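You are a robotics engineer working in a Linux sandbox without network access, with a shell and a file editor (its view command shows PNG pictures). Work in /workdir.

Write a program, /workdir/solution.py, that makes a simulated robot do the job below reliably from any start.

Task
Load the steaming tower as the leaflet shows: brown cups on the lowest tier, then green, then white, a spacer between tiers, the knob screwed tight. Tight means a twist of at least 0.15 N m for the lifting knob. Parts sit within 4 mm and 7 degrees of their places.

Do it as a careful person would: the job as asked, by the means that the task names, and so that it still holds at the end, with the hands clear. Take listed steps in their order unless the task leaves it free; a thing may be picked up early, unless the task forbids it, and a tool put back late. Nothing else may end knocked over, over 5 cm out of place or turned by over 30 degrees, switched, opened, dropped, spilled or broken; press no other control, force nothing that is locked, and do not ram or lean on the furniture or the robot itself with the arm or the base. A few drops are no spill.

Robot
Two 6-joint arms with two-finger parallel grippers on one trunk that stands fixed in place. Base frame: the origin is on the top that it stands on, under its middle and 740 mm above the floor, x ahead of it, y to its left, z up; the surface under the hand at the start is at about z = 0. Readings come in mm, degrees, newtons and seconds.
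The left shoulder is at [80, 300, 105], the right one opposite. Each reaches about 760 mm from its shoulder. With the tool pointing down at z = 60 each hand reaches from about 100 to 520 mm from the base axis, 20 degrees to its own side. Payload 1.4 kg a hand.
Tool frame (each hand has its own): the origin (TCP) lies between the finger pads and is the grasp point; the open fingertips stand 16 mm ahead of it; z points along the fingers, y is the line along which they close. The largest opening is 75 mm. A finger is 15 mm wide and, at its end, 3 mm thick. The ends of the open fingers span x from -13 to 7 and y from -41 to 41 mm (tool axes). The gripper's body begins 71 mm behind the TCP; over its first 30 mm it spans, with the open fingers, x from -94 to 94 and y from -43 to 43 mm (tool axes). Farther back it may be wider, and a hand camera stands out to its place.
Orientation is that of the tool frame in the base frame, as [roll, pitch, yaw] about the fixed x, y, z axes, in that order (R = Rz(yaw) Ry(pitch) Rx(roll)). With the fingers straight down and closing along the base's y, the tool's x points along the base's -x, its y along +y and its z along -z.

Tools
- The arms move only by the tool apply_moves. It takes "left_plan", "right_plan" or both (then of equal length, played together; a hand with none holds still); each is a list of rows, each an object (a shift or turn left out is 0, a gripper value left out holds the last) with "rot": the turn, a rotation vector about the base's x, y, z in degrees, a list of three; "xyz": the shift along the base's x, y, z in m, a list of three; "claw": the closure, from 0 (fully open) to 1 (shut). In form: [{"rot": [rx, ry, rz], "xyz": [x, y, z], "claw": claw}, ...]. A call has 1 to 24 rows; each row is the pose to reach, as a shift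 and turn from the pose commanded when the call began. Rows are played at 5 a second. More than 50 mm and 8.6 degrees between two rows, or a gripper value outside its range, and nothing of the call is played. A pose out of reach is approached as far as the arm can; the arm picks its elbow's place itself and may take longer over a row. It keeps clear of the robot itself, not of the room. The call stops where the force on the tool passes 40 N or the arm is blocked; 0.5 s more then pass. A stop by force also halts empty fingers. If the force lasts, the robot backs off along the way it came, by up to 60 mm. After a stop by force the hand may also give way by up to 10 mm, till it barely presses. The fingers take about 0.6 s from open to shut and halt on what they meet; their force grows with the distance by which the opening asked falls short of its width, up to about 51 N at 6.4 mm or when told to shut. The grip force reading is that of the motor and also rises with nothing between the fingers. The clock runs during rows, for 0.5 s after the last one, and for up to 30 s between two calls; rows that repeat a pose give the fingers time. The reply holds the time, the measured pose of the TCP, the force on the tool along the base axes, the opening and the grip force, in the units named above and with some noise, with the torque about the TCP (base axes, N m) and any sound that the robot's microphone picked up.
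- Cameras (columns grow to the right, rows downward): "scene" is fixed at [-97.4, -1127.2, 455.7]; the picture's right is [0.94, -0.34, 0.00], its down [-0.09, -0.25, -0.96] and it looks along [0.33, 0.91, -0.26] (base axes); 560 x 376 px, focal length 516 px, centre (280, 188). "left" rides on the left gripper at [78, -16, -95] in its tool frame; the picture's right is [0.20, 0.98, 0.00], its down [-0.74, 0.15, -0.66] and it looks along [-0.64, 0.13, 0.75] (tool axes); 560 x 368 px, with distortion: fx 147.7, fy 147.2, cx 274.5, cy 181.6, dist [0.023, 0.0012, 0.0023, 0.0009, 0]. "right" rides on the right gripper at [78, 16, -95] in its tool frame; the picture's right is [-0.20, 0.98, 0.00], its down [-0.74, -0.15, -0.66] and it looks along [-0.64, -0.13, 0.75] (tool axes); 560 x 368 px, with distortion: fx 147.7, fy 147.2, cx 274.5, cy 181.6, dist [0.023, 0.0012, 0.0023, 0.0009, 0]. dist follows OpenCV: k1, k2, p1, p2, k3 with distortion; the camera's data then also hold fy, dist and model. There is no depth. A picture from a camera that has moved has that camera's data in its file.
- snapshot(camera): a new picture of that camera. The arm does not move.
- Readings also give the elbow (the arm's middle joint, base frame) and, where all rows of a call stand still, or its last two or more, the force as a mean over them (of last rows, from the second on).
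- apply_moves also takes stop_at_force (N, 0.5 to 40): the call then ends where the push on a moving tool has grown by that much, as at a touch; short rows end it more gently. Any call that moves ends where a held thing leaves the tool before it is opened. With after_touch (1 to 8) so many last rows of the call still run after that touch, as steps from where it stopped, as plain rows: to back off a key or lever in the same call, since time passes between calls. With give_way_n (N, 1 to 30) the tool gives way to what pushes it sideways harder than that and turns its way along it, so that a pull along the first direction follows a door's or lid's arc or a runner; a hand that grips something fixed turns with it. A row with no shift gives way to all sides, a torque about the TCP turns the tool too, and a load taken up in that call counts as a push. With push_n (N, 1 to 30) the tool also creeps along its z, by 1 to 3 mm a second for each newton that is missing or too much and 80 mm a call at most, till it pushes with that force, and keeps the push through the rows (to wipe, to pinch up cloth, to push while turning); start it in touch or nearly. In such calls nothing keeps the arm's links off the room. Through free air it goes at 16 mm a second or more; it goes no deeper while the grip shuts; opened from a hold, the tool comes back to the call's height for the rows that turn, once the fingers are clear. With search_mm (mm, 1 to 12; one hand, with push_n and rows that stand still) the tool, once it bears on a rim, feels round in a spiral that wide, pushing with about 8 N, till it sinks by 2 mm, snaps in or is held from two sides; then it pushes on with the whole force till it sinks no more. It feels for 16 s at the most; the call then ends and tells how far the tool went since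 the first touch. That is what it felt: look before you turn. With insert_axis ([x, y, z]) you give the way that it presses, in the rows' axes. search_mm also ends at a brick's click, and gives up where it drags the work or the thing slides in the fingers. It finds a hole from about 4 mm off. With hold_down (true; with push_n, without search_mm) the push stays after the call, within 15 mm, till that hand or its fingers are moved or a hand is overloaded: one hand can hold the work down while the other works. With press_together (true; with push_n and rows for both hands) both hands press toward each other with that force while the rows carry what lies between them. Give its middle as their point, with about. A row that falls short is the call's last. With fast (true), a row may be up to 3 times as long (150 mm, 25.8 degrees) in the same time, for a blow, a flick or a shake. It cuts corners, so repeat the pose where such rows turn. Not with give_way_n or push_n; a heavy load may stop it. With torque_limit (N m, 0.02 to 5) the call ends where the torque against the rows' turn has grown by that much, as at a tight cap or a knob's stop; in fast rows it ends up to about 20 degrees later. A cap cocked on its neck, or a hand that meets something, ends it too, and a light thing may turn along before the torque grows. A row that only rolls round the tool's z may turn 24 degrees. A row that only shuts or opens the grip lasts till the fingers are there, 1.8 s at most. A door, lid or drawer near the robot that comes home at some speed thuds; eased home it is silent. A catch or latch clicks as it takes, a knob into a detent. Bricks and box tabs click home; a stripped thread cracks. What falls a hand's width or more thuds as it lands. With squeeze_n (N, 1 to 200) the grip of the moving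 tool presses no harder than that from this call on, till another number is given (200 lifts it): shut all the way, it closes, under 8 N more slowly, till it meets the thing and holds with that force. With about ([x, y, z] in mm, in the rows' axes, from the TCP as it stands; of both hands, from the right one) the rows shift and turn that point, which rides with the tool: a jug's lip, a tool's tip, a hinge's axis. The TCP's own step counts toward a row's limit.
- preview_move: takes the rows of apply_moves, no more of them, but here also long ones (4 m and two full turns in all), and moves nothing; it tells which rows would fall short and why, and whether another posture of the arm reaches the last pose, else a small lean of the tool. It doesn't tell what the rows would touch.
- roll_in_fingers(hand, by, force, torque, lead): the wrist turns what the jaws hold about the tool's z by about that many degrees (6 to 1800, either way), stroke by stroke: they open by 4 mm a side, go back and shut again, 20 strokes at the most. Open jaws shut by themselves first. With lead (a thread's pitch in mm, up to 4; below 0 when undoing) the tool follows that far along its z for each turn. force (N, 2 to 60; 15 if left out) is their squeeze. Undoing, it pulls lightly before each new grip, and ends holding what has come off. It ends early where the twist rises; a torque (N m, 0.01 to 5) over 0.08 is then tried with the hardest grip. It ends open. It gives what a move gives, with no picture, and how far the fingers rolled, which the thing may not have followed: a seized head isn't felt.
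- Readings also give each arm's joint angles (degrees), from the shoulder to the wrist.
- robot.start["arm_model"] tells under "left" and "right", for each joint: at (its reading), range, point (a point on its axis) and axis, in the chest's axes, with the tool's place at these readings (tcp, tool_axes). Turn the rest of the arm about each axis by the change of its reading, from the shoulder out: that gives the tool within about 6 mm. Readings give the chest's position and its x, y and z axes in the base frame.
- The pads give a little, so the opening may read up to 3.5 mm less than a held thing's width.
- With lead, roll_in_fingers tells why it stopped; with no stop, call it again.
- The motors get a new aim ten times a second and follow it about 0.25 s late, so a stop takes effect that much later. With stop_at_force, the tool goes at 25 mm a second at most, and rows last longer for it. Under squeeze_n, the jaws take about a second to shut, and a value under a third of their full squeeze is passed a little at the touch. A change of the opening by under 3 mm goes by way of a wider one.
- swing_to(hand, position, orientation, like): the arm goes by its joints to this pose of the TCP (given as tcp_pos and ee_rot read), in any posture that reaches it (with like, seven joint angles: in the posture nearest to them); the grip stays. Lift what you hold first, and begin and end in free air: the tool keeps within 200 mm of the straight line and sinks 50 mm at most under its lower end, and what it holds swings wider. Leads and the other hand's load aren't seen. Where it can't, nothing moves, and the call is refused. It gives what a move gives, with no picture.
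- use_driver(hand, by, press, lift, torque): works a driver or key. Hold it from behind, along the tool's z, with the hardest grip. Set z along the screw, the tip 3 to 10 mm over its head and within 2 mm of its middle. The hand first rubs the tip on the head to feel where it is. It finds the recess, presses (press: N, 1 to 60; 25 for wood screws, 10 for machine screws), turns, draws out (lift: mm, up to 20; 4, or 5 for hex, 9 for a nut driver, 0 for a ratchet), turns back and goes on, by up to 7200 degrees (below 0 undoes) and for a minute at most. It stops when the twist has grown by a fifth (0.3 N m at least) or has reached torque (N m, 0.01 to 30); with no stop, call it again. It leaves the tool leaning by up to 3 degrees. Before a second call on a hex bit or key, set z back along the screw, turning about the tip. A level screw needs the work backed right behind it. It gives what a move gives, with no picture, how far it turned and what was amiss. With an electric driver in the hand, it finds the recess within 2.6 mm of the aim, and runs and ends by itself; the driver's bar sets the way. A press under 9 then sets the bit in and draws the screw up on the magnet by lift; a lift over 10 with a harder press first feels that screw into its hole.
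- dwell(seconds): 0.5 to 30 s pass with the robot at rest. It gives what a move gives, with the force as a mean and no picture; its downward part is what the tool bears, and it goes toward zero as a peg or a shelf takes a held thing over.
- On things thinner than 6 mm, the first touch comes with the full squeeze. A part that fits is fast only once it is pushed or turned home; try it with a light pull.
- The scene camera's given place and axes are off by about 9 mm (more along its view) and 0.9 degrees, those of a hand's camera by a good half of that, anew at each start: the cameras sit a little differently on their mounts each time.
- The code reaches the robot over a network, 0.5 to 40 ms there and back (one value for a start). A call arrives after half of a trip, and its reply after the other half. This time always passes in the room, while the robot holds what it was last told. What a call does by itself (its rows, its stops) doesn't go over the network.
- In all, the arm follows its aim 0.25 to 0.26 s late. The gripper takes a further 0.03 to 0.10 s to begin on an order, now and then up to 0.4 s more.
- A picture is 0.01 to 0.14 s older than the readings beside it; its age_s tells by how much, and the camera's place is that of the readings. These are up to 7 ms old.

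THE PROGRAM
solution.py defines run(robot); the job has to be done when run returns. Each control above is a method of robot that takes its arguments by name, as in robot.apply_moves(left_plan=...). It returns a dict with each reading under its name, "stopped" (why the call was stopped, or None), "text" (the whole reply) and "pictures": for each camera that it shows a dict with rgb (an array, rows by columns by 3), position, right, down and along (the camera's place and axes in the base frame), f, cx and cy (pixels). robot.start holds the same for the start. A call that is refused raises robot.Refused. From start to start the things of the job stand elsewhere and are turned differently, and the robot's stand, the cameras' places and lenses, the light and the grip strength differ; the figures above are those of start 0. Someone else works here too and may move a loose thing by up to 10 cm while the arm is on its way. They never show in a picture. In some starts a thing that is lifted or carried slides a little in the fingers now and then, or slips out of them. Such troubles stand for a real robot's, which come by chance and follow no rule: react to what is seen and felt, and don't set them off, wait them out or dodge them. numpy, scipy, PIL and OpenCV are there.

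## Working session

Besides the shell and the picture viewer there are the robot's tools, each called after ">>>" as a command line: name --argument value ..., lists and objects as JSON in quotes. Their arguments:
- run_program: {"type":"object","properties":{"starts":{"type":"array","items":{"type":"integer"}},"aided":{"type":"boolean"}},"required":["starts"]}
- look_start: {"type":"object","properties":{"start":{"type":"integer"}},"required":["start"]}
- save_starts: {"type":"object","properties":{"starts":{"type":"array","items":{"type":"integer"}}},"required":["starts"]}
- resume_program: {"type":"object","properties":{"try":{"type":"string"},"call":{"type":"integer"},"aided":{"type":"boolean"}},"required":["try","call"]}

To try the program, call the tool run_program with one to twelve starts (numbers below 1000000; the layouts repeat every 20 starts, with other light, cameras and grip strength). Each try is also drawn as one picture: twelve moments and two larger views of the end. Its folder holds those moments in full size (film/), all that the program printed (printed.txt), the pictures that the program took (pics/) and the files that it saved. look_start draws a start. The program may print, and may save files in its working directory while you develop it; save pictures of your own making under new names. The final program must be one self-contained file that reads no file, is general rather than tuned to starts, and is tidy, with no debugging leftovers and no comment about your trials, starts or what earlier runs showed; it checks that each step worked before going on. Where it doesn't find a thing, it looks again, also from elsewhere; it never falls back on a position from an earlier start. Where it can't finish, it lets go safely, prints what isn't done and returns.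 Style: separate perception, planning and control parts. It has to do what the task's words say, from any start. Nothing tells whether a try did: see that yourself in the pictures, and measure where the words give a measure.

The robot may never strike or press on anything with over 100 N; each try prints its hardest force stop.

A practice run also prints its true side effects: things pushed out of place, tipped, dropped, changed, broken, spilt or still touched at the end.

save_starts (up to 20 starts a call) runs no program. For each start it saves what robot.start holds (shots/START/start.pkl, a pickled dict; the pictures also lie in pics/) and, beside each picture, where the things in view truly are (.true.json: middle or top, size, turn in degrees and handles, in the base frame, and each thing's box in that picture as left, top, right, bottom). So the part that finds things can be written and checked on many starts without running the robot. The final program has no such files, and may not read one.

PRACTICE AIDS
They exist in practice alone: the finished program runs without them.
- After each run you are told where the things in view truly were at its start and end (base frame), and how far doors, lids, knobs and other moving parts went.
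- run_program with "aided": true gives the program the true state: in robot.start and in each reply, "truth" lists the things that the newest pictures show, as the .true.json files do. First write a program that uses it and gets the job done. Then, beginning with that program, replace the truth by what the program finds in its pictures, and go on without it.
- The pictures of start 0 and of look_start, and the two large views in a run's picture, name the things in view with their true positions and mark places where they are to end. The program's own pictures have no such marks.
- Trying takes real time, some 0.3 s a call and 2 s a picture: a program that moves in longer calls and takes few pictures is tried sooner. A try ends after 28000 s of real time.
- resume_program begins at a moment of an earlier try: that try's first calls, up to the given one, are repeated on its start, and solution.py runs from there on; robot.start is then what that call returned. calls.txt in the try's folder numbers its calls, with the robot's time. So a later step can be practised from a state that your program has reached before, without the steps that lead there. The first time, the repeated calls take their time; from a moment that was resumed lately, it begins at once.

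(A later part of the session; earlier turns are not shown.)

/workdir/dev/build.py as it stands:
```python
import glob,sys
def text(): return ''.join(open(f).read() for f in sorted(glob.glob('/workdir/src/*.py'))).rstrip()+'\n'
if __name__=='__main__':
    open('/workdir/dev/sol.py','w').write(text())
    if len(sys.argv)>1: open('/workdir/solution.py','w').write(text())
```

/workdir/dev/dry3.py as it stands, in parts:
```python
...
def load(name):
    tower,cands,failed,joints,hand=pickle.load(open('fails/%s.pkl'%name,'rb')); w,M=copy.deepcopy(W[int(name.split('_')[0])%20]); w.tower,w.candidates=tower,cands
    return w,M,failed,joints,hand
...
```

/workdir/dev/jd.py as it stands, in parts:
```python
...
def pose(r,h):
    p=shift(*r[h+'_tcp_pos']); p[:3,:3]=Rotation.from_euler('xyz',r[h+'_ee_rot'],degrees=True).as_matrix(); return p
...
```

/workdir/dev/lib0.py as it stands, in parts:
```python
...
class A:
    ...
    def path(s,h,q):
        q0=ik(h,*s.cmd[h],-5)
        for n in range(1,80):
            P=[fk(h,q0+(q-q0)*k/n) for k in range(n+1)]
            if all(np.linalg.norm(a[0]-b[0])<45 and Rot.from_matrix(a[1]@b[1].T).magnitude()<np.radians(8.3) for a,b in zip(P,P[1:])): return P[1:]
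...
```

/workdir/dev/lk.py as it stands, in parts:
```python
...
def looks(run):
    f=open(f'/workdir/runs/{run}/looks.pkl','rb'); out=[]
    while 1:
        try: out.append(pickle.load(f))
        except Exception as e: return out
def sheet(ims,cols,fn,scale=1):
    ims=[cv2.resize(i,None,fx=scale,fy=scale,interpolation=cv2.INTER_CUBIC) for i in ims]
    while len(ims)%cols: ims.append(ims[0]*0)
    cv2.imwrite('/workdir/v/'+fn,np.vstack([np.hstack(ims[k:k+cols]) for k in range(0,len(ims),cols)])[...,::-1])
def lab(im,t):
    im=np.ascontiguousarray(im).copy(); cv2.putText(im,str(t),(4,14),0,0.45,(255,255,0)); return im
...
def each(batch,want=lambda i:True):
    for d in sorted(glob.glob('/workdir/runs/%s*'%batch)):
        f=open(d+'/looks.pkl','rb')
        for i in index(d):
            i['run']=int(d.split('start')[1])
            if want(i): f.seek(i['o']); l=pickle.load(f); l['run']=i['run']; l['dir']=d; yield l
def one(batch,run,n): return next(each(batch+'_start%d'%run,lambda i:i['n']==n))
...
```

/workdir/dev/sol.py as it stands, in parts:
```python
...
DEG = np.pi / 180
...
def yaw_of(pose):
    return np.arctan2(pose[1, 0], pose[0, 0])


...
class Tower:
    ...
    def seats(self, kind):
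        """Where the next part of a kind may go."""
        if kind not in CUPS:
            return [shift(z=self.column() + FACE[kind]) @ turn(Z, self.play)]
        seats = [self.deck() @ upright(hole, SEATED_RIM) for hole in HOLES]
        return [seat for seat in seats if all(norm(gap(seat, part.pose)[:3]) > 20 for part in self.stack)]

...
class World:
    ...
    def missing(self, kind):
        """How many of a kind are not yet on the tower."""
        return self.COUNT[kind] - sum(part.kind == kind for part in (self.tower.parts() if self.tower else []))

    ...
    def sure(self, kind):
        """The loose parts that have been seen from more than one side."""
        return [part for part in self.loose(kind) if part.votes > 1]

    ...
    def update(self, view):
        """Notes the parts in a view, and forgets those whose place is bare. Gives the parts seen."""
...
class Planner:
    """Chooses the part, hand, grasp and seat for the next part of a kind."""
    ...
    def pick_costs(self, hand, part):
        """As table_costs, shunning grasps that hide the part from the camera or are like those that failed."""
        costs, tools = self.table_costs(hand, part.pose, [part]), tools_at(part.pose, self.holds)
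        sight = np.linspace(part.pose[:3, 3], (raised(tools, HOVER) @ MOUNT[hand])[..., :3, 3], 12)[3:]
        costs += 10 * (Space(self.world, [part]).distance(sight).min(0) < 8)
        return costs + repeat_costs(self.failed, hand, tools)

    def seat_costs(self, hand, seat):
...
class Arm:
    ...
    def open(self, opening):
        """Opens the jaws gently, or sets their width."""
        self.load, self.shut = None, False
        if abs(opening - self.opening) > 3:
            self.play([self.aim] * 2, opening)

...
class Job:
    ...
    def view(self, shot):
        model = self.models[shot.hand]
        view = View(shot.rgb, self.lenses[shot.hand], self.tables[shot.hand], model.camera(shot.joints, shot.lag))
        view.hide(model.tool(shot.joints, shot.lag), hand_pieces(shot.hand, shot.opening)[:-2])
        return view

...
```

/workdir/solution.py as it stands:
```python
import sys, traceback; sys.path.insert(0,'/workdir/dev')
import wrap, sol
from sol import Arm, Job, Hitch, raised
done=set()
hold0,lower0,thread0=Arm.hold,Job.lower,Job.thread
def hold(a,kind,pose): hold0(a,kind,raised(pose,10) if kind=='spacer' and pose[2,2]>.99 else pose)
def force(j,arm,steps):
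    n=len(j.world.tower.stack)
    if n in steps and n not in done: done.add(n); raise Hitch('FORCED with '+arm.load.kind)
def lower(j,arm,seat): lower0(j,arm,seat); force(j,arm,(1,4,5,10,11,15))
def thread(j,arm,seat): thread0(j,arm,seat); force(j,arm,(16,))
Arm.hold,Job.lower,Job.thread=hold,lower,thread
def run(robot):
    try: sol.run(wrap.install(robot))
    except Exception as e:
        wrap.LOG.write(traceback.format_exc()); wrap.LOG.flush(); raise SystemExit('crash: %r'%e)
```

>>> run_program --starts '[318,302,306,314]' --aided true

```text
start 318: the program ran to its end; ended at 1234 s after 791 calls; force stops 0; side effects: none; picture: runs/031_start318/film.png
truly, at the start (base frame, mm): tower base middle [337.0, -54.0, 66.0], turned -93.0 degrees; bean cake cup middle [335.0, -377.0, 13.0], turned -43.0 degrees; bean cake cup middle [168.0, -175.0, 13.0], turned -76.0 degrees; bean cake cup middle [499.0, -280.0, 13.0], turned 20.0 degrees; bean cake cup middle [417.0, -282.0, 13.0], turned -121.0 degrees; tier spacer middle [142.0, -18.0, 13.0], turned -99.0 degrees; cup tier middle [402.0, 149.0, 9.0], turned -83.0 degrees; pandan cake cup middle [202.0, -398.0, 13.0], turned 15.0 degrees; pandan cake cup middle [499.0, -197.0, 13.0], turned -27.0 degrees; pandan cake cup middle [335.0, -277.0, 13.0], turned 93.0 degrees; pandan cake cup middle [605.0, -330.0, 13.0], turned 92.0 degrees; tier spacer middle [144.0, 96.0, 13.0], turned 55.0 degrees; cup tier middle [219.0, 350.0, 9.0], turned 179.0 degrees; shrimp cake cup middle [463.0, -379.0, 13.0], turned -42.0 degrees; shrimp cake cup middle [299.0, -193.0, 13.0], turned 59.0 degrees; shrimp cake cup middle [205.0, -263.0, 13.0], turned -71.0 degrees
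truly, at the end (base frame, mm): tower base middle [325.0, -48.0, 66.0], turned -81.0 degrees; bean cake cup middle [276.0, -57.0, 20.0], turned 26.0 degrees; bean cake cup middle [317.0, 0.0, 20.0], turned 97.0 degrees; bean cake cup middle [374.0, -41.0, 20.0], turned -74.0 degrees; tier spacer middle [325.0, -48.0, 89.0], turned 32.0 degrees; cup tier middle [325.0, -48.0, 68.0], turned 9.0 degrees; pandan cake cup middle [275.0, -57.0, 63.0], turned -115.0 degrees; pandan cake cup middle [316.0, 1.0, 63.0], turned 147.0 degrees; pandan cake cup middle [373.0, -39.0, 63.0], turned 169.0 degrees; cup tier middle [325.0, -48.0, 111.0], turned -84.0 degrees; shrimp cake cup middle [321.0, 2.0, 106.0], turned -74.0 degrees; shrimp cake cup middle [351.0, -219.0, 13.0], turned 118.0 degrees; shrimp cake cup middle [274.0, -53.0, 106.0], turned -11.0 degrees; shrimp cake cup middle [331.0, -97.0, 106.0], turned -133.0 degrees; lifting knob middle [517.0, 24.0, 14.0], turned -137.0 degrees; end slat middle [333.0, -480.0, 15.0], turned 0.0 degrees
Step 2: FORCED with brown cup.
Step 5: FORCED with spacer.
Step 6: FORCED with tier.
Step 6: the tier has left the fingers.
Step 11: FORCED with spacer.
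Step 12: FORCED with tier.
Step 16: FORCED with white cup.
Step 16: the white cup has left the fingers.
Step 16: no white cup is within reach.
Step 16: no white cup is within reach.
Step 16: no white cup is within reach.
Step 16: no white cup is within reach.
Step 16: no white cup is within reach.
Step 16: no white cup is within reach.
Step 16: no white cup is within reach.
Step 16: no white cup is within reach.
Step 16: no white cup is within reach.
Step 16: no white cup is within reach.
Step 16: no white cup is within reach.
Step 16: no white cup is within reach.
Step 16: no white cup is within reach.
Step 16: no white cup is within reach.
Not done: put on a white cup, put on a knob, tighten the knob.

start 302: the program ran to its end; ended at 1393 s after 909 calls; force stops 0; side effects: none; picture: runs/031_start302/film.png
truly, at the start (base frame, mm): tower base middle [212.0, -154.0, 66.0], turned 93.0 degrees; bean cake cup middle [335.0, -467.0, 13.0], turned 145.0 degrees; bean cake cup middle [353.0, -199.0, 13.0], turned -99.0 degrees; bean cake cup middle [499.0, -380.0, 13.0], turned 20.0 degrees; bean cake cup middle [417.0, -382.0, 13.0], turned -121.0 degrees; cup tier middle [401.0, -35.0, 9.0], turned -92.0 degrees; pandan cake cup middle [147.0, -453.0, 13.0], turned -25.0 degrees; pandan cake cup middle [499.0, -297.0, 13.0], turned -27.0 degrees; pandan cake cup middle [337.0, -387.0, 13.0], turned 95.0 degrees; pandan cake cup middle [512.0, -508.0, 13.0], turned 87.0 degrees; tier spacer middle [180.0, 33.0, 13.0], turned -82.0 degrees; cup tier middle [423.0, 208.0, 9.0], turned 31.0 degrees; shrimp cake cup middle [428.0, -493.0, 13.0], turned -56.0 degrees; shrimp cake cup middle [252.0, -291.0, 13.0], turned 31.0 degrees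; shrimp cake cup middle [159.0, -365.0, 13.0], turned -72.0 degrees; shrimp cake cup middle [345.0, -293.0, 13.0], turned 172.0 degrees
truly, at the end (base frame, mm): tower base middle [217.0, -151.0, 66.0], turned 92.0 degrees; bean cake cup middle [214.0, -101.0, 20.0], turned -138.0 degrees; bean cake cup middle [166.0, -154.0, 20.0], turned -113.0 degrees; tier spacer middle [216.0, -151.0, 89.0], turned -110.0 degrees; cup tier middle [217.0, -151.0, 67.0], turned -178.0 degrees; pandan cake cup middle [165.0, -153.0, 63.0], turned 67.0 degrees; pandan cake cup middle [213.0, -101.0, 63.0], turned 102.0 degrees; pandan cake cup middle [265.0, -149.0, 63.0], turned 29.0 degrees; cup tier middle [216.0, -151.0, 110.0], turned -89.0 degrees; shrimp cake cup middle [216.0, -201.0, 106.0], turned 6.0 degrees; shrimp cake cup middle [215.0, -101.0, 106.0], turned -154.0 degrees; shrimp cake cup middle [166.0, -152.0, 106.0], turned 57.0 degrees; shrimp cake cup middle [265.0, -150.0, 106.0], turned -157.0 degrees; lifting knob middle [217.0, -151.0, 133.0], turned -140.0 degrees; end slat middle [333.0, -580.0, 15.0], turned 0.0 degrees; long slat middle [351.0, -634.0, 17.0], turned 1.0 degrees
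Step 2: FORCED with brown cup.
Step 5: FORCED with spacer.
Step 5: the spacer is not where it was.
Step 6: FORCED with tier.
Step 11: FORCED with spacer.
Step 12: FORCED with tier.
Step 16: FORCED with white cup.
Step 17: FORCED with knob.
The tower is loaded and its knob is tight.

start 306: the program ran to its end; ended at 1462 s after 937 calls; force stops 0; side effects: none; picture: runs/031_start306/film.png
truly, at the start (base frame, mm): tower base middle [183.0, 142.0, 66.0], turned 88.0 degrees; bean cake cup middle [335.0, -167.0, 13.0], turned 145.0 degrees; bean cake cup middle [499.0, -80.0, 13.0], turned 20.0 degrees; bean cake cup middle [417.0, -82.0, 13.0], turned -121.0 degrees; cup tier middle [394.0, 301.0, 9.0], turned -70.0 degrees; pandan cake cup middle [194.0, -168.0, 13.0], turned -9.0 degrees; pandan cake cup middle [499.0, 3.0, 13.0], turned -27.0 degrees; pandan cake cup middle [335.0, -79.0, 13.0], turned 99.0 degrees; pandan cake cup middle [540.0, -202.0, 13.0], turned -168.0 degrees; tier spacer middle [203.0, 256.0, 13.0], turned -115.0 degrees; cup tier middle [211.0, 519.0, 9.0], turned -123.0 degrees; shrimp cake cup middle [430.0, -201.0, 13.0], turned -58.0 degrees; shrimp cake cup middle [369.0, 85.0, 13.0], turned 74.0 degrees; shrimp cake cup middle [215.0, -71.0, 13.0], turned -23.0 degrees; shrimp cake cup middle [418.0, -1.0, 13.0], turned -179.0 degrees; lifting knob middle [468.0, 98.0, 14.0], turned -93.0 degrees
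truly, at the end (base frame, mm): tower base middle [182.0, 143.0, 66.0], turned 88.0 degrees; bean cake cup middle [180.0, 94.0, 20.0], turned 139.0 degrees; bean cake cup middle [231.0, 142.0, 20.0], turned 69.0 degrees; cup tier middle [182.0, 143.0, 110.0], turned -93.0 degrees; pandan cake cup middle [131.0, 146.0, 63.0], turned -72.0 degrees; pandan cake cup middle [231.0, 142.0, 63.0], turned 0.0 degrees; pandan cake cup middle [179.0, 94.0, 63.0], turned -87.0 degrees; cup tier middle [182.0, 143.0, 67.0], turned 178.0 degrees; shrimp cake cup middle [180.0, 94.0, 106.0], turned -121.0 degrees; shrimp cake cup middle [233.0, 141.0, 106.0], turned 72.0 degrees; shrimp cake cup middle [133.0, 146.0, 106.0], turned -11.0 degrees; shrimp cake cup middle [184.0, 194.0, 106.0], turned 65.0 degrees; lifting knob middle [182.0, 143.0, 133.0], turned -152.0 degrees; long slat middle [343.0, -430.0, 17.0], turned -1.0 degrees; long slat middle [347.0, -382.0, 17.0], turned 0.0 degrees; mould board middle [333.0, -600.0, 13.0], turned -90.0 degrees
Step 2: FORCED with brown cup.
Step 5: FORCED with spacer.
Step 6: FORCED with tier.
Step 11: FORCED with spacer.
Step 11: the spacer has left the fingers.
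Step 12: FORCED with tier.
Step 16: FORCED with white cup.
Step 17: FORCED with knob.
The tower is loaded and its knob is tight.

start 314: the program ran to its end; ended at 1541 s after 1004 calls; force stops 0; side effects: none; picture: runs/031_start314/film.png
truly, at the start (base frame, mm): tower base middle [321.0, 43.0, 66.0], turned -89.0 degrees; bean cake cup middle [333.0, -302.0, 13.0], turned 151.0 degrees; bean cake cup middle [161.0, 22.0, 13.0], turned -104.0 degrees; bean cake cup middle [499.0, -180.0, 13.0], turned 20.0 degrees; bean cake cup middle [417.0, -182.0, 13.0], turned -121.0 degrees; tier spacer middle [235.0, 182.0, 13.0], turned -94.0 degrees; cup tier middle [438.0, 250.0, 9.0], turned -78.0 degrees; pandan cake cup middle [217.0, -280.0, 13.0], turned 36.0 degrees; pandan cake cup middle [499.0, -97.0, 13.0], turned -27.0 degrees; pandan cake cup middle [245.0, -92.0, 13.0], turned 73.0 degrees; pandan cake cup middle [628.0, -204.0, 13.0], turned 84.0 degrees; tier spacer middle [148.0, 112.0, 13.0], turned -60.0 degrees; cup tier middle [221.0, 391.0, 9.0], turned -78.0 degrees; shrimp cake cup middle [472.0, -273.0, 13.0], turned -69.0 degrees; shrimp cake cup middle [335.0, -97.0, 13.0], turned 51.0 degrees; shrimp cake cup middle [145.0, -135.0, 13.0], turned -57.0 degrees
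truly, at the end (base frame, mm): tower base middle [317.0, 98.0, 66.0], turned -95.0 degrees; cup tier middle [317.0, 98.0, 110.0], turned 174.0 degrees; pandan cake cup middle [313.0, 50.0, 63.0], turned -6.0 degrees; pandan cake cup middle [321.0, 149.0, 63.0], turned 145.0 degrees; cup tier middle [317.0, 99.0, 67.0], turned -94.0 degrees; shrimp cake cup middle [311.0, 48.0, 106.0], turned 24.0 degrees; shrimp cake cup middle [322.0, 148.0, 106.0], turned -179.0 degrees; shrimp cake cup middle [366.0, 93.0, 106.0], turned -10.0 degrees; shrimp cake cup middle [266.0, 103.0, 106.0], turned 22.0 degrees; lifting knob middle [317.0, 98.0, 133.0], turned 132.0 degrees; long slat middle [347.0, -482.0, 17.0], turned 0.0 degrees; long slat middle [343.0, -530.0, 17.0], turned -1.0 degrees; long slat middle [351.0, -434.0, 17.0], turned 1.0 degrees; end slat middle [333.0, -380.0, 15.0], turned 0.0 degrees; mould board middle [333.0, -700.0, 13.0], turned -90.0 degrees; folded orange t-shirt middle [266.0, 805.0, 31.0], turned -89.0 degrees
Step 2: FORCED with brown cup.
Step 5: FORCED with spacer.
Step 6: FORCED with tier.
Step 10: the green cup has left the fingers.
Step 11: the spacer is not where it was.
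Step 11: FORCED with spacer.
Step 12: FORCED with tier.
Step 16: FORCED with white cup.
Step 16: the white cup has left the fingers.
Step 17: FORCED with knob.
The tower is loaded and its knob is tight.
```

```bash
cd /workdir; python dev/build.py x; L=runs/031_start318/log.txt; n=$(grep -n "FORCED with white" $L | head -1 | cut -d: -f1); sed -n "$((n-22)),$((n+45))p" $L | cut -c1-190; echo ......; n=$(grep -n "FORCED with tier" $L | head -1 | cut -d: -f1); sed -n "$((n-3)),$((n+22))p" $L | cut -c1-190
```

```text
[714 1120]   glide z132.0 miss [-0.1  0.4 -0.2] [-0.1  0.1  0.1] F [ 0.6  0.6 -0.3] w 51.1
[715 1121]   glide z124.0 miss [ 0.4 -0.4 -0.1] [-1.   1.   0.1] F [-2.1 -1.9 -1.2] w 51.1
[716 1121]   hold [-1.8  0.4  4.7] d [-0.  0. -0.] [-0.  0.  0.] w 51.1
[718 1123]   glide z156.0 miss [ 1.7  2.4 -1.5] [ 1.7 -1.3  0.1] F [ 0.7  0.6 -0.4] w 64.3
[719 1123]   track 22 [0.2 0.2 0.3]
[719 1123] PLACED white cup [('bean c', -3.4, -2.2, 20.0, 97.0, 0), ('pandan', -4.4, -1.2, 63.0, 147.0, 0), ('shrimp', -0.4, -0.2, 106.0, -74.0, 0)]
[719 1123] PLAN white cup right cost 14 [ 300.3 -192.3] tilt -5 seat [ 49.9  -3.5 100. ] spot None
[722 1128]   track 0 [0. 0. 0.]
[724 1130]   track 0 [0. 0. 0.]
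[725 1131]   glide z47.6 miss [ 0.6 -0.1  0.8] [-0.  -0.2 -0.2] F [ 0.2 -0.3  1.2] w 70.1
[726 1133]   glide z31.6 miss [0.  0.1 1.1] [-0.  -0.2 -0.1] F [ 0.5 -0.5  1.1] w 70.1
[728 1135]   closed 51.2 9.4
[730 1137]   glide z76.9 miss [-0.4 -0.2  1.4] [-0.  -0.   0.1] F [-0.1 -0.6 -2.5] w 51.2
[731 1137]   hold [-0.8  0.   5.9] d [-0.  0.  0.] [0. 0. 0.] w 51.2
[733 1140]   hold [-0.8  0.   5.9] d [-0.  0.  0.] [0. 0. 0.] w 51.2
[733 1140]   track 29 [-1.2 -0.2  0. ]
[735 1142]   hold [-0.9  0.1  5.9] d [-0.   0.   0.1] [0. 0. 0.] w 51.2
[735 1142]   track 26 [ 0.5  0.2 -0.1]
[736 1144]   glide z145.3 miss [-1.1 -0.5 -1.3] [-0.2  0.2 -0.3] F [-0.4 -0.3  0.2] w 51.2
[737 1145]   glide z133.3 miss [0.  0.1 2.1] [-0.1  0.   0.1] F [1.7 0.7 1.1] w 51.2
[738 1146]   glide z125.3 miss [ 0.6  0.4 -0. ] [-0.2  0.2  0.2] F [1.7 0.6 1. ] w 51.2
[739 1146]   hold [-0.9  0.1  6. ] d [-0. -0.  0.] [ 0.  0. -0.] w 51.2
[739 1146] HITCH in lower FORCED with white cup
[739 1146] RECOVER
[740 1149]   glide z194.0 miss [2.4 1.9 1.3] [ 5.  -6.4  0.1] F [2.9 2.1 1.7] w 51.2
[742 1159]   hold [-0.9  0.1  5.9] d [-0.   0.  -0.1] [0. 0. 0.] w 51.2
[742 1159]   track 18 [-0.5  1.3 -0.1]
[744 1162]   glide z38.0 miss [0.3 0.3 0.3] [ 0.4  0.2 -0.2] F [0.2 0.2 0.6] w 51.2
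[745 1163]   glide z31.0 miss [ 1.7 -0.3  1.2] [0.4 0.6 0.2] F [-0.2 -0.1  0.6] w 51.2
[747 1166]   glide z70.7 miss [-0.9 -0.7  0.6] [-0.  -0.2  0.2] F [-0.5  0.7 -1.8] w 64.6
[748 1166]   track 0 [0. 0. 0.]
[748 1166] SETDOWN [ 340. -220.   26.] 0 [('shrimp', 2.0, 0.0, 13.0, 119.0, 0)]
[749 1166]   track 0 [0. 0. 0.]
[749 1166] PLAN white cup right cost 12 [ 341.5 -220.6] tilt 0 seat [ 49.9  -3.5 100. ] spot None
[752 1169]   track 14 [ 2.6 -0.8 -0.4]
[753 1170]   glide z47.5 miss [-1.1 -0.6 -1.3] [0.  0.7 0.1] F [ 0.4 -0.3  1.2] w 70.3
[754 1172]   glide z31.5 miss [-0.3 -0.3  0.6] [ 0.2 -0.  -0. ] F [ 0.2 -0.3  0.9] w 70.3
[756 1174]   closed 51.4 9.3
[758 1177] STOPPED stopped in row 7 (right hand): the held thing left the tool; the commanded pose is now the measured one [('left_torque', [0.01, -0.02, 0.01]), ('left_width', 35.7), ('righ
[759 1178] HITCH in glide the white cup has left the fingers
[759 1178] RECOVER
[761 1180]   glide z80.0 miss [-0.   0.3 -1.2] [-0.1 -0.   0.2] F [ 1.3  0.2 -0.8] w 36.5
[762 1180]   track 20 [-1.4 -0.1  0.2]
[762 1180] HITCH in choose no white cup is within reach
[762 1180] RECOVER
[763 1184]   glide z80.0 miss [ 0.1  0.1 -1. ] [ 0.  -0.1  0. ] F [ 1.2  0.5 -0.5] w 36.5
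[764 1184]   track 20 [-0.1  0.1 -0. ]
[764 1184] HITCH in choose no white cup is within reach
[764 1184] RECOVER
[765 1188]   glide z80.0 miss [ 0.4 -0.7 -0.2] [ 0.  -0.1 -0.2] F [ 1.4  0.5 -0.8] w 36.5
[766 1188]   track 20 [ 0.8 -0.6 -0.2]
[766 1188] HITCH in choose no white cup is within reach
[766 1188] RECOVER
[767 1191]   glide z80.0 miss [ 0.1  0.6 -0.3] [ 0.  -0.1  0.2] F [2.1 0.2 0.1] w 36.5
[768 1191]   track 20 [-0.5  0.4  0.2]
[768 1191] HITCH in choose no white cup is within reach
[768 1191] RECOVER
[769 1194]   glide z80.0 miss [-0.1 -1.1 -0.4] [ 0.1  0.1 -0.2] F [ 1.3  0.4 -0.2] w 36.5
[770 1194]   track 20 [ 0.7 -1.  -0.2]
[770 1194] HITCH in choose no white cup is within reach
[770 1194] RECOVER
[771 1198]   glide z80.0 miss [-0.   0.4 -0.3] [ 0.  -0.1  0.1] F [-0.1  0.2 -0.4] w 36.5
[772 1198]   track 20 [-0.4  0.4  0.1]
[772 1198] HITCH in choose no white cup is within reach
[772 1198] RECOVER
[773 1202]   glide z80.0 miss [ 0.2 -0.  -0. ] [ 0. -0. -0.] F [-0.2  0.2 -0.3] w 36.5
[774 1202]   track 20 [ 0.1  0.  -0. ]
[774 1202] HITCH in choose no white cup is within reach
......
[269 417]   hold [-2.7 -0.2 18.4] d [-0.  0. -0.] [ 0.  -0.1  0. ] w 22.9
[270 419]   glide z80.9 miss [0.5 0.9 2.1] [ 0.7 -0.1  0.5] F [ 3.8 -2.8 -0.8] w 22.9
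[271 419]   hold [-2.7 -0.2 19. ] d [-0.  -0.   0.6] [-0.  -0.8  0. ] w 22.9
[271 419] HITCH in lower FORCED with tier
[271 419] RECOVER
[272 422]   glide z194.0 miss [ 0.4 -1.   0. ] [-5.9 -4.6 -0. ] F [ 3.3 -3.5  0.2] w 22.9
[274 428]   hold [-2.8 -0.2 19.2] d [-0.1  0.   0.2] [0.1 0.  0. ] w 22.9
[274 428]   track 0 [0. 0. 0.]
[276 432]   glide z29.3 miss [0.1 0.1 1.2] [-0.2  0.  -0.1] F [-0.  -0.3 -0.5] w 22.9
[277 433]   glide z22.3 miss [-0.7 -0.1  1.9] [-0.4  1.   0. ] F [-0.8 -0.6 -0.1] w 22.9
[279 436]   glide z64.1 miss [ 1.1  0.5 -0.6] [ 0.1 -0.3  0.1] F [ 0.8 -0.3 -1.4] w 35.7
[280 436]   track 0 [0. 0. 0.]
[280 436] SETDOWN [280.  340.    3.9] 0 [('cup ti', 0.0, 0.0, 9.0, -150.0, 0)]
[281 436]   track 0 [0. 0. 0.]
[281 436] PLAN tier left cost 10 [279.2 340.2] tilt -10 seat [ 0.  0. 43.] spot None
[284 442]   track 0 [0. 0. 0.]
[285 444]   glide z39.5 miss [ 1.9 -0.1  0.2] [ 0.  -0.1 -0.2] F [-0.1  0.4  1. ] w 44.1
[286 445]   glide z23.5 miss [ 0.3  1.  -0.7] [ 0.  -0.1  0.1] F [ 0.2 -0.   1.5] w 44.1
[287 446]   glide z23.5 miss [-0.3 -0.  -0.4] [ 0.  -0.1  0.1] F [ 1.9  0.6 -0.6] w 44.1
[289 448]   closed 23.0 49.9
[291 450]   glide z68.5 miss [-2.3 -0.5  1.5] [-0.1  0.5 -0.1] F [ 0.2  0.2 -3.8] w 22.7
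[292 450]   hold [-3.5 -0.2 19.1] d [ 0.1 -0.2 -0.2] [ 0.4 -0.9  0.1] w 22.7
[294 456]   hold [-4.2 -0.3 24.1] d [-0.7 -0.1  5. ] [-0.8 -0.2  2.1] w 22.6
[294 456]   track 30 [-0.3 -0.5  1. ]
[295 459] STOPPED stopped in row 8 (left hand): the held thing left the tool; the commanded pose is now the measured one [('left_torque', [-0.05, 0.03, 0.04]), ('left_width', 0.0), ('right_t
[296 460] HITCH in travel the tier has left the fingers
```

```bash
cd /workdir; sed -n '/^class Tower/,/^def find_landmarks/p;/^class World/,/^# =====/p' dev/sol.py | head -260
```

```text
class Tower:
    """The base, and what has been put on it, with poses in the base disc's frame."""

    def __init__(self, pose):
        self.pose = pose
        self.stack = []
        self.tight = False
        self.play = 0.0     # the post's turn against the pose, which follows the uppermost disc

    def parts(self):
        return [Part("base", self.pose)] + [Part(part.kind, self.pose @ part.pose) for part in self.stack]

    def deck(self):
        """The pose of the uppermost disc."""
        return [np.eye(4), *(part.pose for part in self.stack if part.kind == "tier")][-1]

    def floor(self, point):
        """The height of the uppermost disc, or else of the table, under a point."""
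        deck = (self.pose @ self.deck())[:3, 3]
        return deck[2] * (norm((point - deck)[:2]) < RADIUS["tier"])

    def column(self):
        """The height up to which the post is filled."""
        return max([part.pose[2, 3] + part.cylinders()[-1][1] for part in self.stack
                    if part.kind in ("spacer", "tier")], default=COLLAR_TOP)

    def seats(self, kind):
        """Where the next part of a kind may go."""
        if kind not in CUPS:
            return [shift(z=self.column() + FACE[kind]) @ turn(Z, self.play)]
        seats = [self.deck() @ upright(hole, SEATED_RIM) for hole in HOLES]
        return [seat for seat in seats if all(norm(gap(seat, part.pose)[:3]) > 20 for part in self.stack)]

    def on_deck(self):
        return [part for part in self.stack if part.kind != "tier" and part.pose[2, 3] > self.deck()[2, 3]]

    def deck_view(self, view, pose):
        """The view with all masked that stands on the uppermost disc."""
        view = view.copy()
        for part in self.on_deck():
            view.hide(pose @ part.pose, part.corners(-1, depth=SEATED_RIM if part.kind in CUPS else None), 0)
        return view

    def fit(self, view, pose, reaches):
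        """Fits the uppermost vents and cups, beginning at a rough pose. Gives the support and the pose."""
        deck_view, deck = self.deck_view(view, pose), self.deck()
        cups = [part for part in self.on_deck() if part.kind in CUPS[:2]]
        sway = 0.04 * (deck[2, 3] > 0 and 0 < len(self.on_deck()) < 4)      # a tier tips under a one-sided load
        for reach in reaches:
            marks = [vent_offsets(deck_view, pose @ deck, reach)]
            for cup in cups:
                place = (inverse(deck) @ cup.pose)[:3, 3]
                points, ways, offsets, visible = rim_offsets(view, cup.kind, pose @ deck @ shift(*place), reach)
                marks.append(((points + place)[::4], ways[::4], offsets[::4], visible / 4))
            points, ways, offsets, visible = (np.concatenate(list(map(np.atleast_1d, m))) for m in zip(*marks))
            if len(points) < 12:
                return 0, pose
            frame, _, agree = adjust(view, pose @ deck, points, ways, offsets, (40, 40, 0.5, sway, sway, 0.2))
            pose = frame @ inverse(deck)
        return agree.sum() * (agree.sum() >= max(14, 0.5 * visible.sum())), pose

    def search(self, view):
        """Rough poses of the tower near its last one, by the pattern of the uppermost vents."""
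        step, half = 1.0, 215
        rgb, seen = view.sample(self.pose @ self.deck(), grid(half, step))
        spots = hollowness(np.log(brightness(rgb) + 0.06), 1.6 / step)[0] * ndimage.minimum_filter(seen, 7)
        spots = ndimage.gaussian_filter(ndimage.maximum_filter(np.clip(spots / 0.04, 0.2, 1), 3), 1)
        edge, best = 75, []
        for yaw in np.arange(-45, 45, 1.5) * DEG:
            corners = (carry(turn(Z, yaw), VENTS)[:, :2] + edge).round().astype(int)
            size = 2 * (half - edge) + 1
            score = sum(spots[y:y + size, x:x + size] for x, y in corners)
            row, column = np.unravel_index(score.argmax(), score.shape)
            best.append((score.max(), (column + edge - half, row + edge - half), yaw))
        return [self.pose @ self.deck() @ upright(xy, yaw=yaw) @ inverse(self.deck())
                for _, xy, yaw in sorted(best)[:-4:-1]]

    def track(self, view, widely=True):
        """Updates the tower's pose from a view; tells whether it was found."""
        support, pose = self.fit(view, self.pose, (5, 4, 2, 1.5))
        if not support and widely:
            fits = [self.fit(view, rough, (3, 3, 1.5)) for rough in self.search(view)]
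            support, pose = max(fits, key=lambda fit: fit[0])
        if support:
            slack = TIER_PLAY * (self.deck()[2, 3] > 0)
            self.play = np.clip(self.play - wrap(yaw_of(pose) - yaw_of(self.pose)), -slack, slack)
            self.pose = upright((pose @ self.deck())[:2, 3], FACE["base"], yaw_of(pose))
        return support

    def misfit(self, view, kind, seat):
        """How far off a seat a part is seen; inf if none can be made out there."""
        pose = self.pose @ seat
        if norm(view.eye(pose)) > 290 or kind == "spacer":      # steel on steel shows too faintly
            return np.inf
        if kind in CUPS:
            fits = [cup for cup in find_cups(view, pose, 30) if cup.kind == kind]
        elif kind == "tier":
            fits = [fit_disc(view, kind, pose)]
        else:
            fits = [fit_round(view, kind, pose, (1, 1, 8, 0, 0, 0), (4, 3, 2))]
        least, steepest = (0.35, 9 * DEG) if kind == "tier" else (0.65, 12 * DEG)
        offsets = [gap(pose, fit.pose)[:3] for fit in fits
                   if fit and fit.share > least and lean_of(fit.pose) < steepest]
        # A cup's distance is seen less exactly than its direction, and it cannot lie under its seat.
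        sight, doubt = -view.eye(pose) / norm(view.eye(pose)), (-3, 12) if kind in CUPS else (0, 0)
        return min((norm(offset - sight * np.clip(offset @ sight, *doubt)) for offset in offsets), default=np.inf)

    def bears(self, view, kind, seat):
        return self.misfit(view, kind, seat) < SEAT_TOLERANCE + THREAD_LENGTH * (kind == "knob")

    def admit(self, views, kind):
        """Notes parts that are seen on free seats."""
        enough = 1 if kind in CUPS[:2] else 2
        self.stack += [Part(kind, seat) for seat in self.seats(kind)
                       if sum(self.bears(view, kind, seat) for view in views) >= enough]


def find_landmarks(view):
class World:
    """The loose parts that have been seen on the table, the tower and the room."""

    COUNT = {**dict.fromkeys(CUPS, 4), "spacer": 2, "tier": 2, "knob": 1, "base": 1}

    def __init__(self):
        self.candidates = []
        self.tower = None
        self.room = Room()

    def chart(self, views):
        """Maps everything from a first set of views; tells whether the tower is in them."""
        for view in views:
            self.update(view)
        for base in self.sure("base"):
            self.tower = Tower(base.pose)
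            self.candidates = [part for kind in self.COUNT for part in self.loose(kind)]
            for view in views:
                self.room.carve(view, self.parts())
            self.room.finish()
        return self.tower is not None

    def missing(self, kind):
        """How many of a kind are not yet on the tower."""
        return self.COUNT[kind] - sum(part.kind == kind for part in (self.tower.parts() if self.tower else []))

    def loose(self, kind):
        ranked = sorted((part for part in self.candidates if part.kind == kind), key=lambda part: part.votes)
        return ranked[::-1][:self.missing(kind)]

    def sure(self, kind):
        """The loose parts that have been seen from more than one side."""
        return [part for part in self.loose(kind) if part.votes > 1]

    def lacks(self, kind):
        return len(self.sure(kind)) < self.missing(kind)

    def parts(self):
        return [part for kind in self.COUNT for part in self.loose(kind)] + self.tower.parts()

    def foresee(self, kind):
        """The world as it will be when the last part of a kind is due."""
        future = copy.copy(self)
        tower = future.tower = copy.deepcopy(self.tower)
        while kind in LEAFLET[len(tower.stack) + 1:]:
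            due = LEAFLET[len(tower.stack)]
            tower.stack.append(Part(due, tower.seats(due)[0]))
        return future

    def masked(self, view, sought):
        """The view with the known parts masked that may be mistaken for the sought kind."""
        view, tints = view.copy(), tint(view.image)
        for kind in {"brown cup": CUPS[::2], "green cup": [sought], "knob": []}.get(sought, self.COUNT):
            mask = np.zeros(tints.shape[:2], np.uint8)
            for part in self.sure(kind) + self.tower.parts():
                if part.kind == kind:
                    mask |= view.cover(part.pose, part.corners(2) if kind in DISCS else [shell(kind)], part.windows())
            own = np.any([likeness(tints, *colour) > 0.15 for colour in COLOURS.get(kind, [GREY])], axis=0)
            view.image[ndimage.binary_dilation(own & ndimage.binary_dilation(mask, iterations=3)), 3] = 0
        return view

    def forget(self, part):
        self.candidates = [other for other in self.candidates if other is not part]

    def forget_unsure(self, kind):
        self.candidates = [part for part in self.candidates if part.kind != kind or part.votes > 1]

    def doubt(self, part):
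        part.votes //= 3
        if not part.votes:
            self.forget(part)

    def update(self, view):
        """Notes the parts in a view, and forgets those whose place is bare. Gives the parts seen."""
        if self.tower:
            self.tower.track(view, widely=norm(view.eye(self.tower.pose)[:2]) < 250)
            view = view.copy()
            for part in self.tower.parts():
                view.hide(part.pose, part.corners())
        centre = carry(view.camera, np.array([0, 0, 120.0]))
        seen = []
        for new in find_parts(view, [kind for kind in self.COUNT if self.missing(kind)], centre, 330):
            near = [part for part in self.candidates if part.kind == new.kind
                    and norm(part.pose[:2, 3] - new.pose[:2, 3]) < max(RADIUS[part.kind], 14)]
            part = max(near, key=lambda part: part.votes, default=new)
            self.candidates = [other for other in self.candidates if other not in near] + [part]
            part.votes += bool(part.votes > 1 or norm(part.seen_along - new.seen_along) > 0.3)
            if new.seen_from < 1.3 * part.seen_from or norm(part.pose[:2, 3] - new.pose[:2, 3]) > new.seen_from / 80:
                part.pose, part.seen_from = new.pose, new.seen_from
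            seen.append(part)
        for part in self.candidates:
            ring = {"spacer": 9, "knob": 9, "tier": 22, "base": 22}.get(part.kind, 10)
            rgb, visible = view.sample(part.pose, np.array([ring * compass(16), ring / 2 * compass(16)]))
            gone = part not in seen and (bare(rgb) & visible).mean() > 0.9 and norm(view.eye(part.pose)) < 380
            hub = part.kind == "spacer" and any(norm((part.pose - tier.pose)[:2, 3]) < 22 for tier in self.sure("tier"))
            if gone or hub:
                self.forget(part)
        return seen


# ======================================================================================
```

```bash
cd /workdir/dev; cat > t63.py <<'E'
from lk import *
room=pickle.load(open('../runs/031_start318/room.pkl','rb'))
ims=[]
for n in (749,762,764):
    l=one('031',318,n); j=l['job']; w=j.world; w.room=room; v=j.view(l['shot']); w.update(v); ims.append(lab(l['shot'].rgb,n))
    print(n,l['tag'],'tower',w.tower.pose[:2,3],yaw_of(w.tower.pose)/DEG,len(w.tower.stack),[(p.kind,p.pose[:2,3],p.votes) for p in w.candidates if w.missing(p.kind)])
    P=Planner(w,j.models,'white cup',j.failed); seat=w.tower.seats('white cup')[0]; print(' seat',(w.tower.pose@seat)[:3,3])
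    for h in j.models:
        print(' ',h,'pick',[P.pick_costs(h,p).min(1) for p in w.sure('white cup')],'\n      seat',P.seat_costs(h,seat).min(1),np.isfinite(P.seat_costs(h,seat)).sum())
sheet(ims,3,'lk.png')
E
python t63.py; grep "Step\|FORCED" -c ../runs/031_start318/printed.txt; L=../runs/031_start318/log.txt; n=$(grep -n "the tier has left" $L | head -1 | cut -d: -f1); sed -n "$((n)),$((n+22))p" $L | cut -c1-150; grep -h "PLAN white" ../runs/02[0-3]*/log.txt | awk '{print $8}' | sort -n | uniq -c | tr '\n' ';'
```

```text
749 recover tower [324.53 -46.23] 10.035424085489739 15 [('white cup', array([326.77, 606.76]), 2), ('white cup', array([160.9 , 605.19]), 1), ('knob', array([517.86,  24.67]), 33), ('white cup', array([ 341.5 , -220.59]), 3)]
 seat [374.25 -40.95 119.3 ]
  left pick [array([ inf,  inf,  inf,  inf,  inf,  inf,  inf,  inf,  inf,  inf,  inf,  inf, 8.61, 2.99])] 
      seat [13.44 14.08 14.37 15.37   inf   inf   inf   inf   inf   inf   inf   inf   inf   inf] 15
  right pick [array([0.01, 0.01, 0.01, 0.01, 0.01, 0.  , 0.  , 0.  , 0.  , 0.  , 0.01, 0.02, 0.02, 0.02])] 
      seat [12.78 12.74 12.62 12.33 11.95 11.43 12.37 12.78   inf   inf   inf   inf   inf   inf] 119
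762 recover tower [325.64 -47.09] 9.883928925877916 15 [('white cup', array([326.77, 606.76]), 2), ('white cup', array([160.9 , 605.19]), 1), ('knob', array([517.86,  24.67]), 33), ('white cup', array([ 351.86, -218.76]), 1)]
 seat [375.38 -41.95 119.3 ]
  left pick [array([inf, inf, inf, inf, inf, inf, inf, inf, inf, inf, inf, inf, inf, inf])] 
      seat [13.52 14.23 14.57 15.96   inf   inf   inf   inf   inf   inf   inf   inf   inf   inf] 15
  right pick [array([inf, inf, inf, inf, inf, inf, inf, inf, inf, inf, inf, inf, inf, inf])] 
      seat [12.78 12.75 12.63 12.34 11.96 11.44 12.37 12.81   inf   inf   inf   inf   inf   inf] 119
764 recover tower [325.55 -47.03] 9.86572566638406 15 [('white cup', array([326.77, 606.76]), 2), ('white cup', array([160.9 , 605.19]), 1), ('knob', array([517.86,  24.67]), 33), ('white cup', array([ 351.76, -218.5 ]), 1)]
 seat [375.29 -41.9  119.3 ]
  left pick [array([inf, inf, inf, inf, inf, inf, inf, inf, inf, inf, inf, inf, inf, inf])] 
      seat [13.52 14.23 14.57 15.94   inf   inf   inf   inf   inf   inf   inf   inf   inf   inf] 15
  right pick [array([inf, inf, inf, inf, inf, inf, inf, inf, inf, inf, inf, inf, inf, inf])] 
      seat [12.78 12.75 12.62 12.34 11.95 11.43 12.37 12.8    inf   inf   inf   inf   inf   inf] 119
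22
[296 460] HITCH in travel the tier has left the fingers
[296 460] RECOVER
[298 462]   glide z201.1 miss [-0.2 -0.2 -0. ] [ 0.1 -0.  -0. ] F [ 0.5 -0.4  0.1] w 34.0
[299 462]   track 71 [ 0.4  1.5 -0.1]
[299 462] SEARCH tier [17]
[302 472]   track 58 [-0.9 -2.  -0.1]
[304 475]   track 55 [1.4 0.3 0.4]
[306 478]   track 54 [ 0.4 -0.5 -0.1]
[306 478] INSPECTED [348.3 -41.6  20.9] 3
[309 491]   track 0 [0. 0. 0.]
[311 495]   track 0 [0. 0. 0.]
[313 497]   track 0 [0. 0. 0.]
[315 500]   track 51 [-0.4  0.9 -0.3]
[317 505]   track 52 [ 0.2 -0.3  0. ]
[319 508]   track 46 [0.8 0.5 0.3]
[321 511]   track 0 [0. 0. 0.]
[323 514]   track 0 [0. 0. 0.]
[325 518]   track 32 [-1.6  0.3 -0.6]
[327 521]   track 31 [-0.4 -0.6  0. ]
[329 524]   track 57 [ 1.  -0.5  0.4]
[331 529]   track 41 [-0.1  1.1 -0.1]
[333 532]   track 0 [0. 0. 0.]
[337 540]   track 0 [0. 0. 0.]
     46 10;     39 11;     36 12;      3 13;      7 14;      4 15;      2 16;      3 17;      6 18;      4 19;      1 21;      1 22;      2 23;
```

```bash
cd /workdir/dev; sed -n '/^def find_parts/,/^class World/p' sol.py | head -75; cat > t64.py <<'E'
from lk import *
import json
ims=[]; seen=set()
for b in sys.argv[1:]:
  for d in sorted(glob.glob('/workdir/runs/%s*'%b)):
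    if not os.path.exists(d+'/looks.pkl'): continue
    out={}
    for l in each(os.path.basename(d)):
        w=l['job'].world
        for k in w.COUNT:
            held=sum(bool(a.load and a.load.kind==k) for a in l['job'].arms.values())
            if not w.missing(k): continue
            ranked=sorted([p for p in w.candidates if p.kind==k],key=lambda p:-p.votes)
            for p in ranked[w.missing(k)-held:]:
                key=(k,*(p.pose[:2,3]/30).round()); o=out.setdefault(key,[0,0,p.pose[:2,3].round()]); o[0]=max(o[0],p.votes); o[1]+=1
    print(os.path.basename(d),[(k[0][:5],*v[2].astype(int).tolist(),'v%d'%v[0],v[1]) for k,v in out.items() if v[0]>1],sum(v[0]==1 for v in out.values()))
E
time python t64.py 020 021 023 029 031 | cut -c1-220
```

```text
def find_parts(view, kinds, centre, half):
    """Sightings of parts that stand on the table round a place."""
    found = []
    if set(kinds) & set(CUPS):
        found += find_cups(view, upright(centre, FACE[CUPS[0]]), half)
    if "spacer" in kinds:
        found += find_spacers(view, upright(centre, FACE["spacer"]), half)
    if "knob" in kinds:
        found += find_knobs(view, upright(centre, FACE["knob"]), half)
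    if set(kinds) & set(DISCS):
        for disc in find_discs(view, upright(centre, 11), half + 80, scales=(1.0,)):
            disc.kind = min(DISCS, key=lambda kind: abs(FACE[kind] - disc.pose[2, 3]))
            found.append(disc)
    eye, parts = view.camera[:3, 3], []
    for sighting in found:
        ray = sighting.pose[:3, 3] - eye
        stretch = (FACE[sighting.kind] - eye[2]) / ray[2]
        standing = abs(stretch - 1) < 0.07 and lean_of(sighting.pose) < (5 if sighting.kind in DISCS else 15) * DEG
        if sighting.kind in kinds and standing and -ray[2] > 0.35 * norm(ray):
            yaw = yaw_of(sighting.pose) if sighting.kind in DISCS else 0.0
            parts.append(Part(sighting.kind, upright(eye + stretch * ray, FACE[sighting.kind], yaw),
                              seen_from=norm(ray) ** 2 / -ray[2], seen_along=ray / norm(ray)))
    return parts


class World:
020_start220 [] 1
020_start221 [] 0
020_start222 [] 1
020_start223 [] 1
020_start224 [] 2
020_start225 [] 3
020_start226 [] 0
020_start227 [] 3
020_start228 [] 1
020_start229 [] 1
020_start230 [] 0
020_start231 [] 2
021_start221 [] 4
021_start227 [] 1
021_start228 [] 2
021_start232 [] 1
021_start233 [] 2
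021_start234 [] 0
021_start235 [] 1
021_start236 [] 1
021_start237 [] 0
021_start238 [] 1
021_start239 [('knob', 276, 64, 'v2', 133)] 3
021_start240 [] 1
023_start253 [] 6
023_start254 [] 0
023_start255 [] 5
023_start256 [] 1
023_start257 [] 2
023_start258 [] 3
023_start259 [] 0
023_start260 [] 6
023_start261 [] 1
023_start262 [] 1
023_start263 [] 2
023_start272 [] 1
029_start318 [] 1
031_start302 [] 1
031_start306 [] 6
031_start314 [] 6
031_start318 [('knob', 517, 29, 'v16', 62), ('white', 327, 607, 'v2', 147), ('knob', 482, 10, 'v17', 35), ('white', 340, -220, 'v2', 2)] 6
real	0m9.065s
user	0m3.704s
sys	0m3.655s
```

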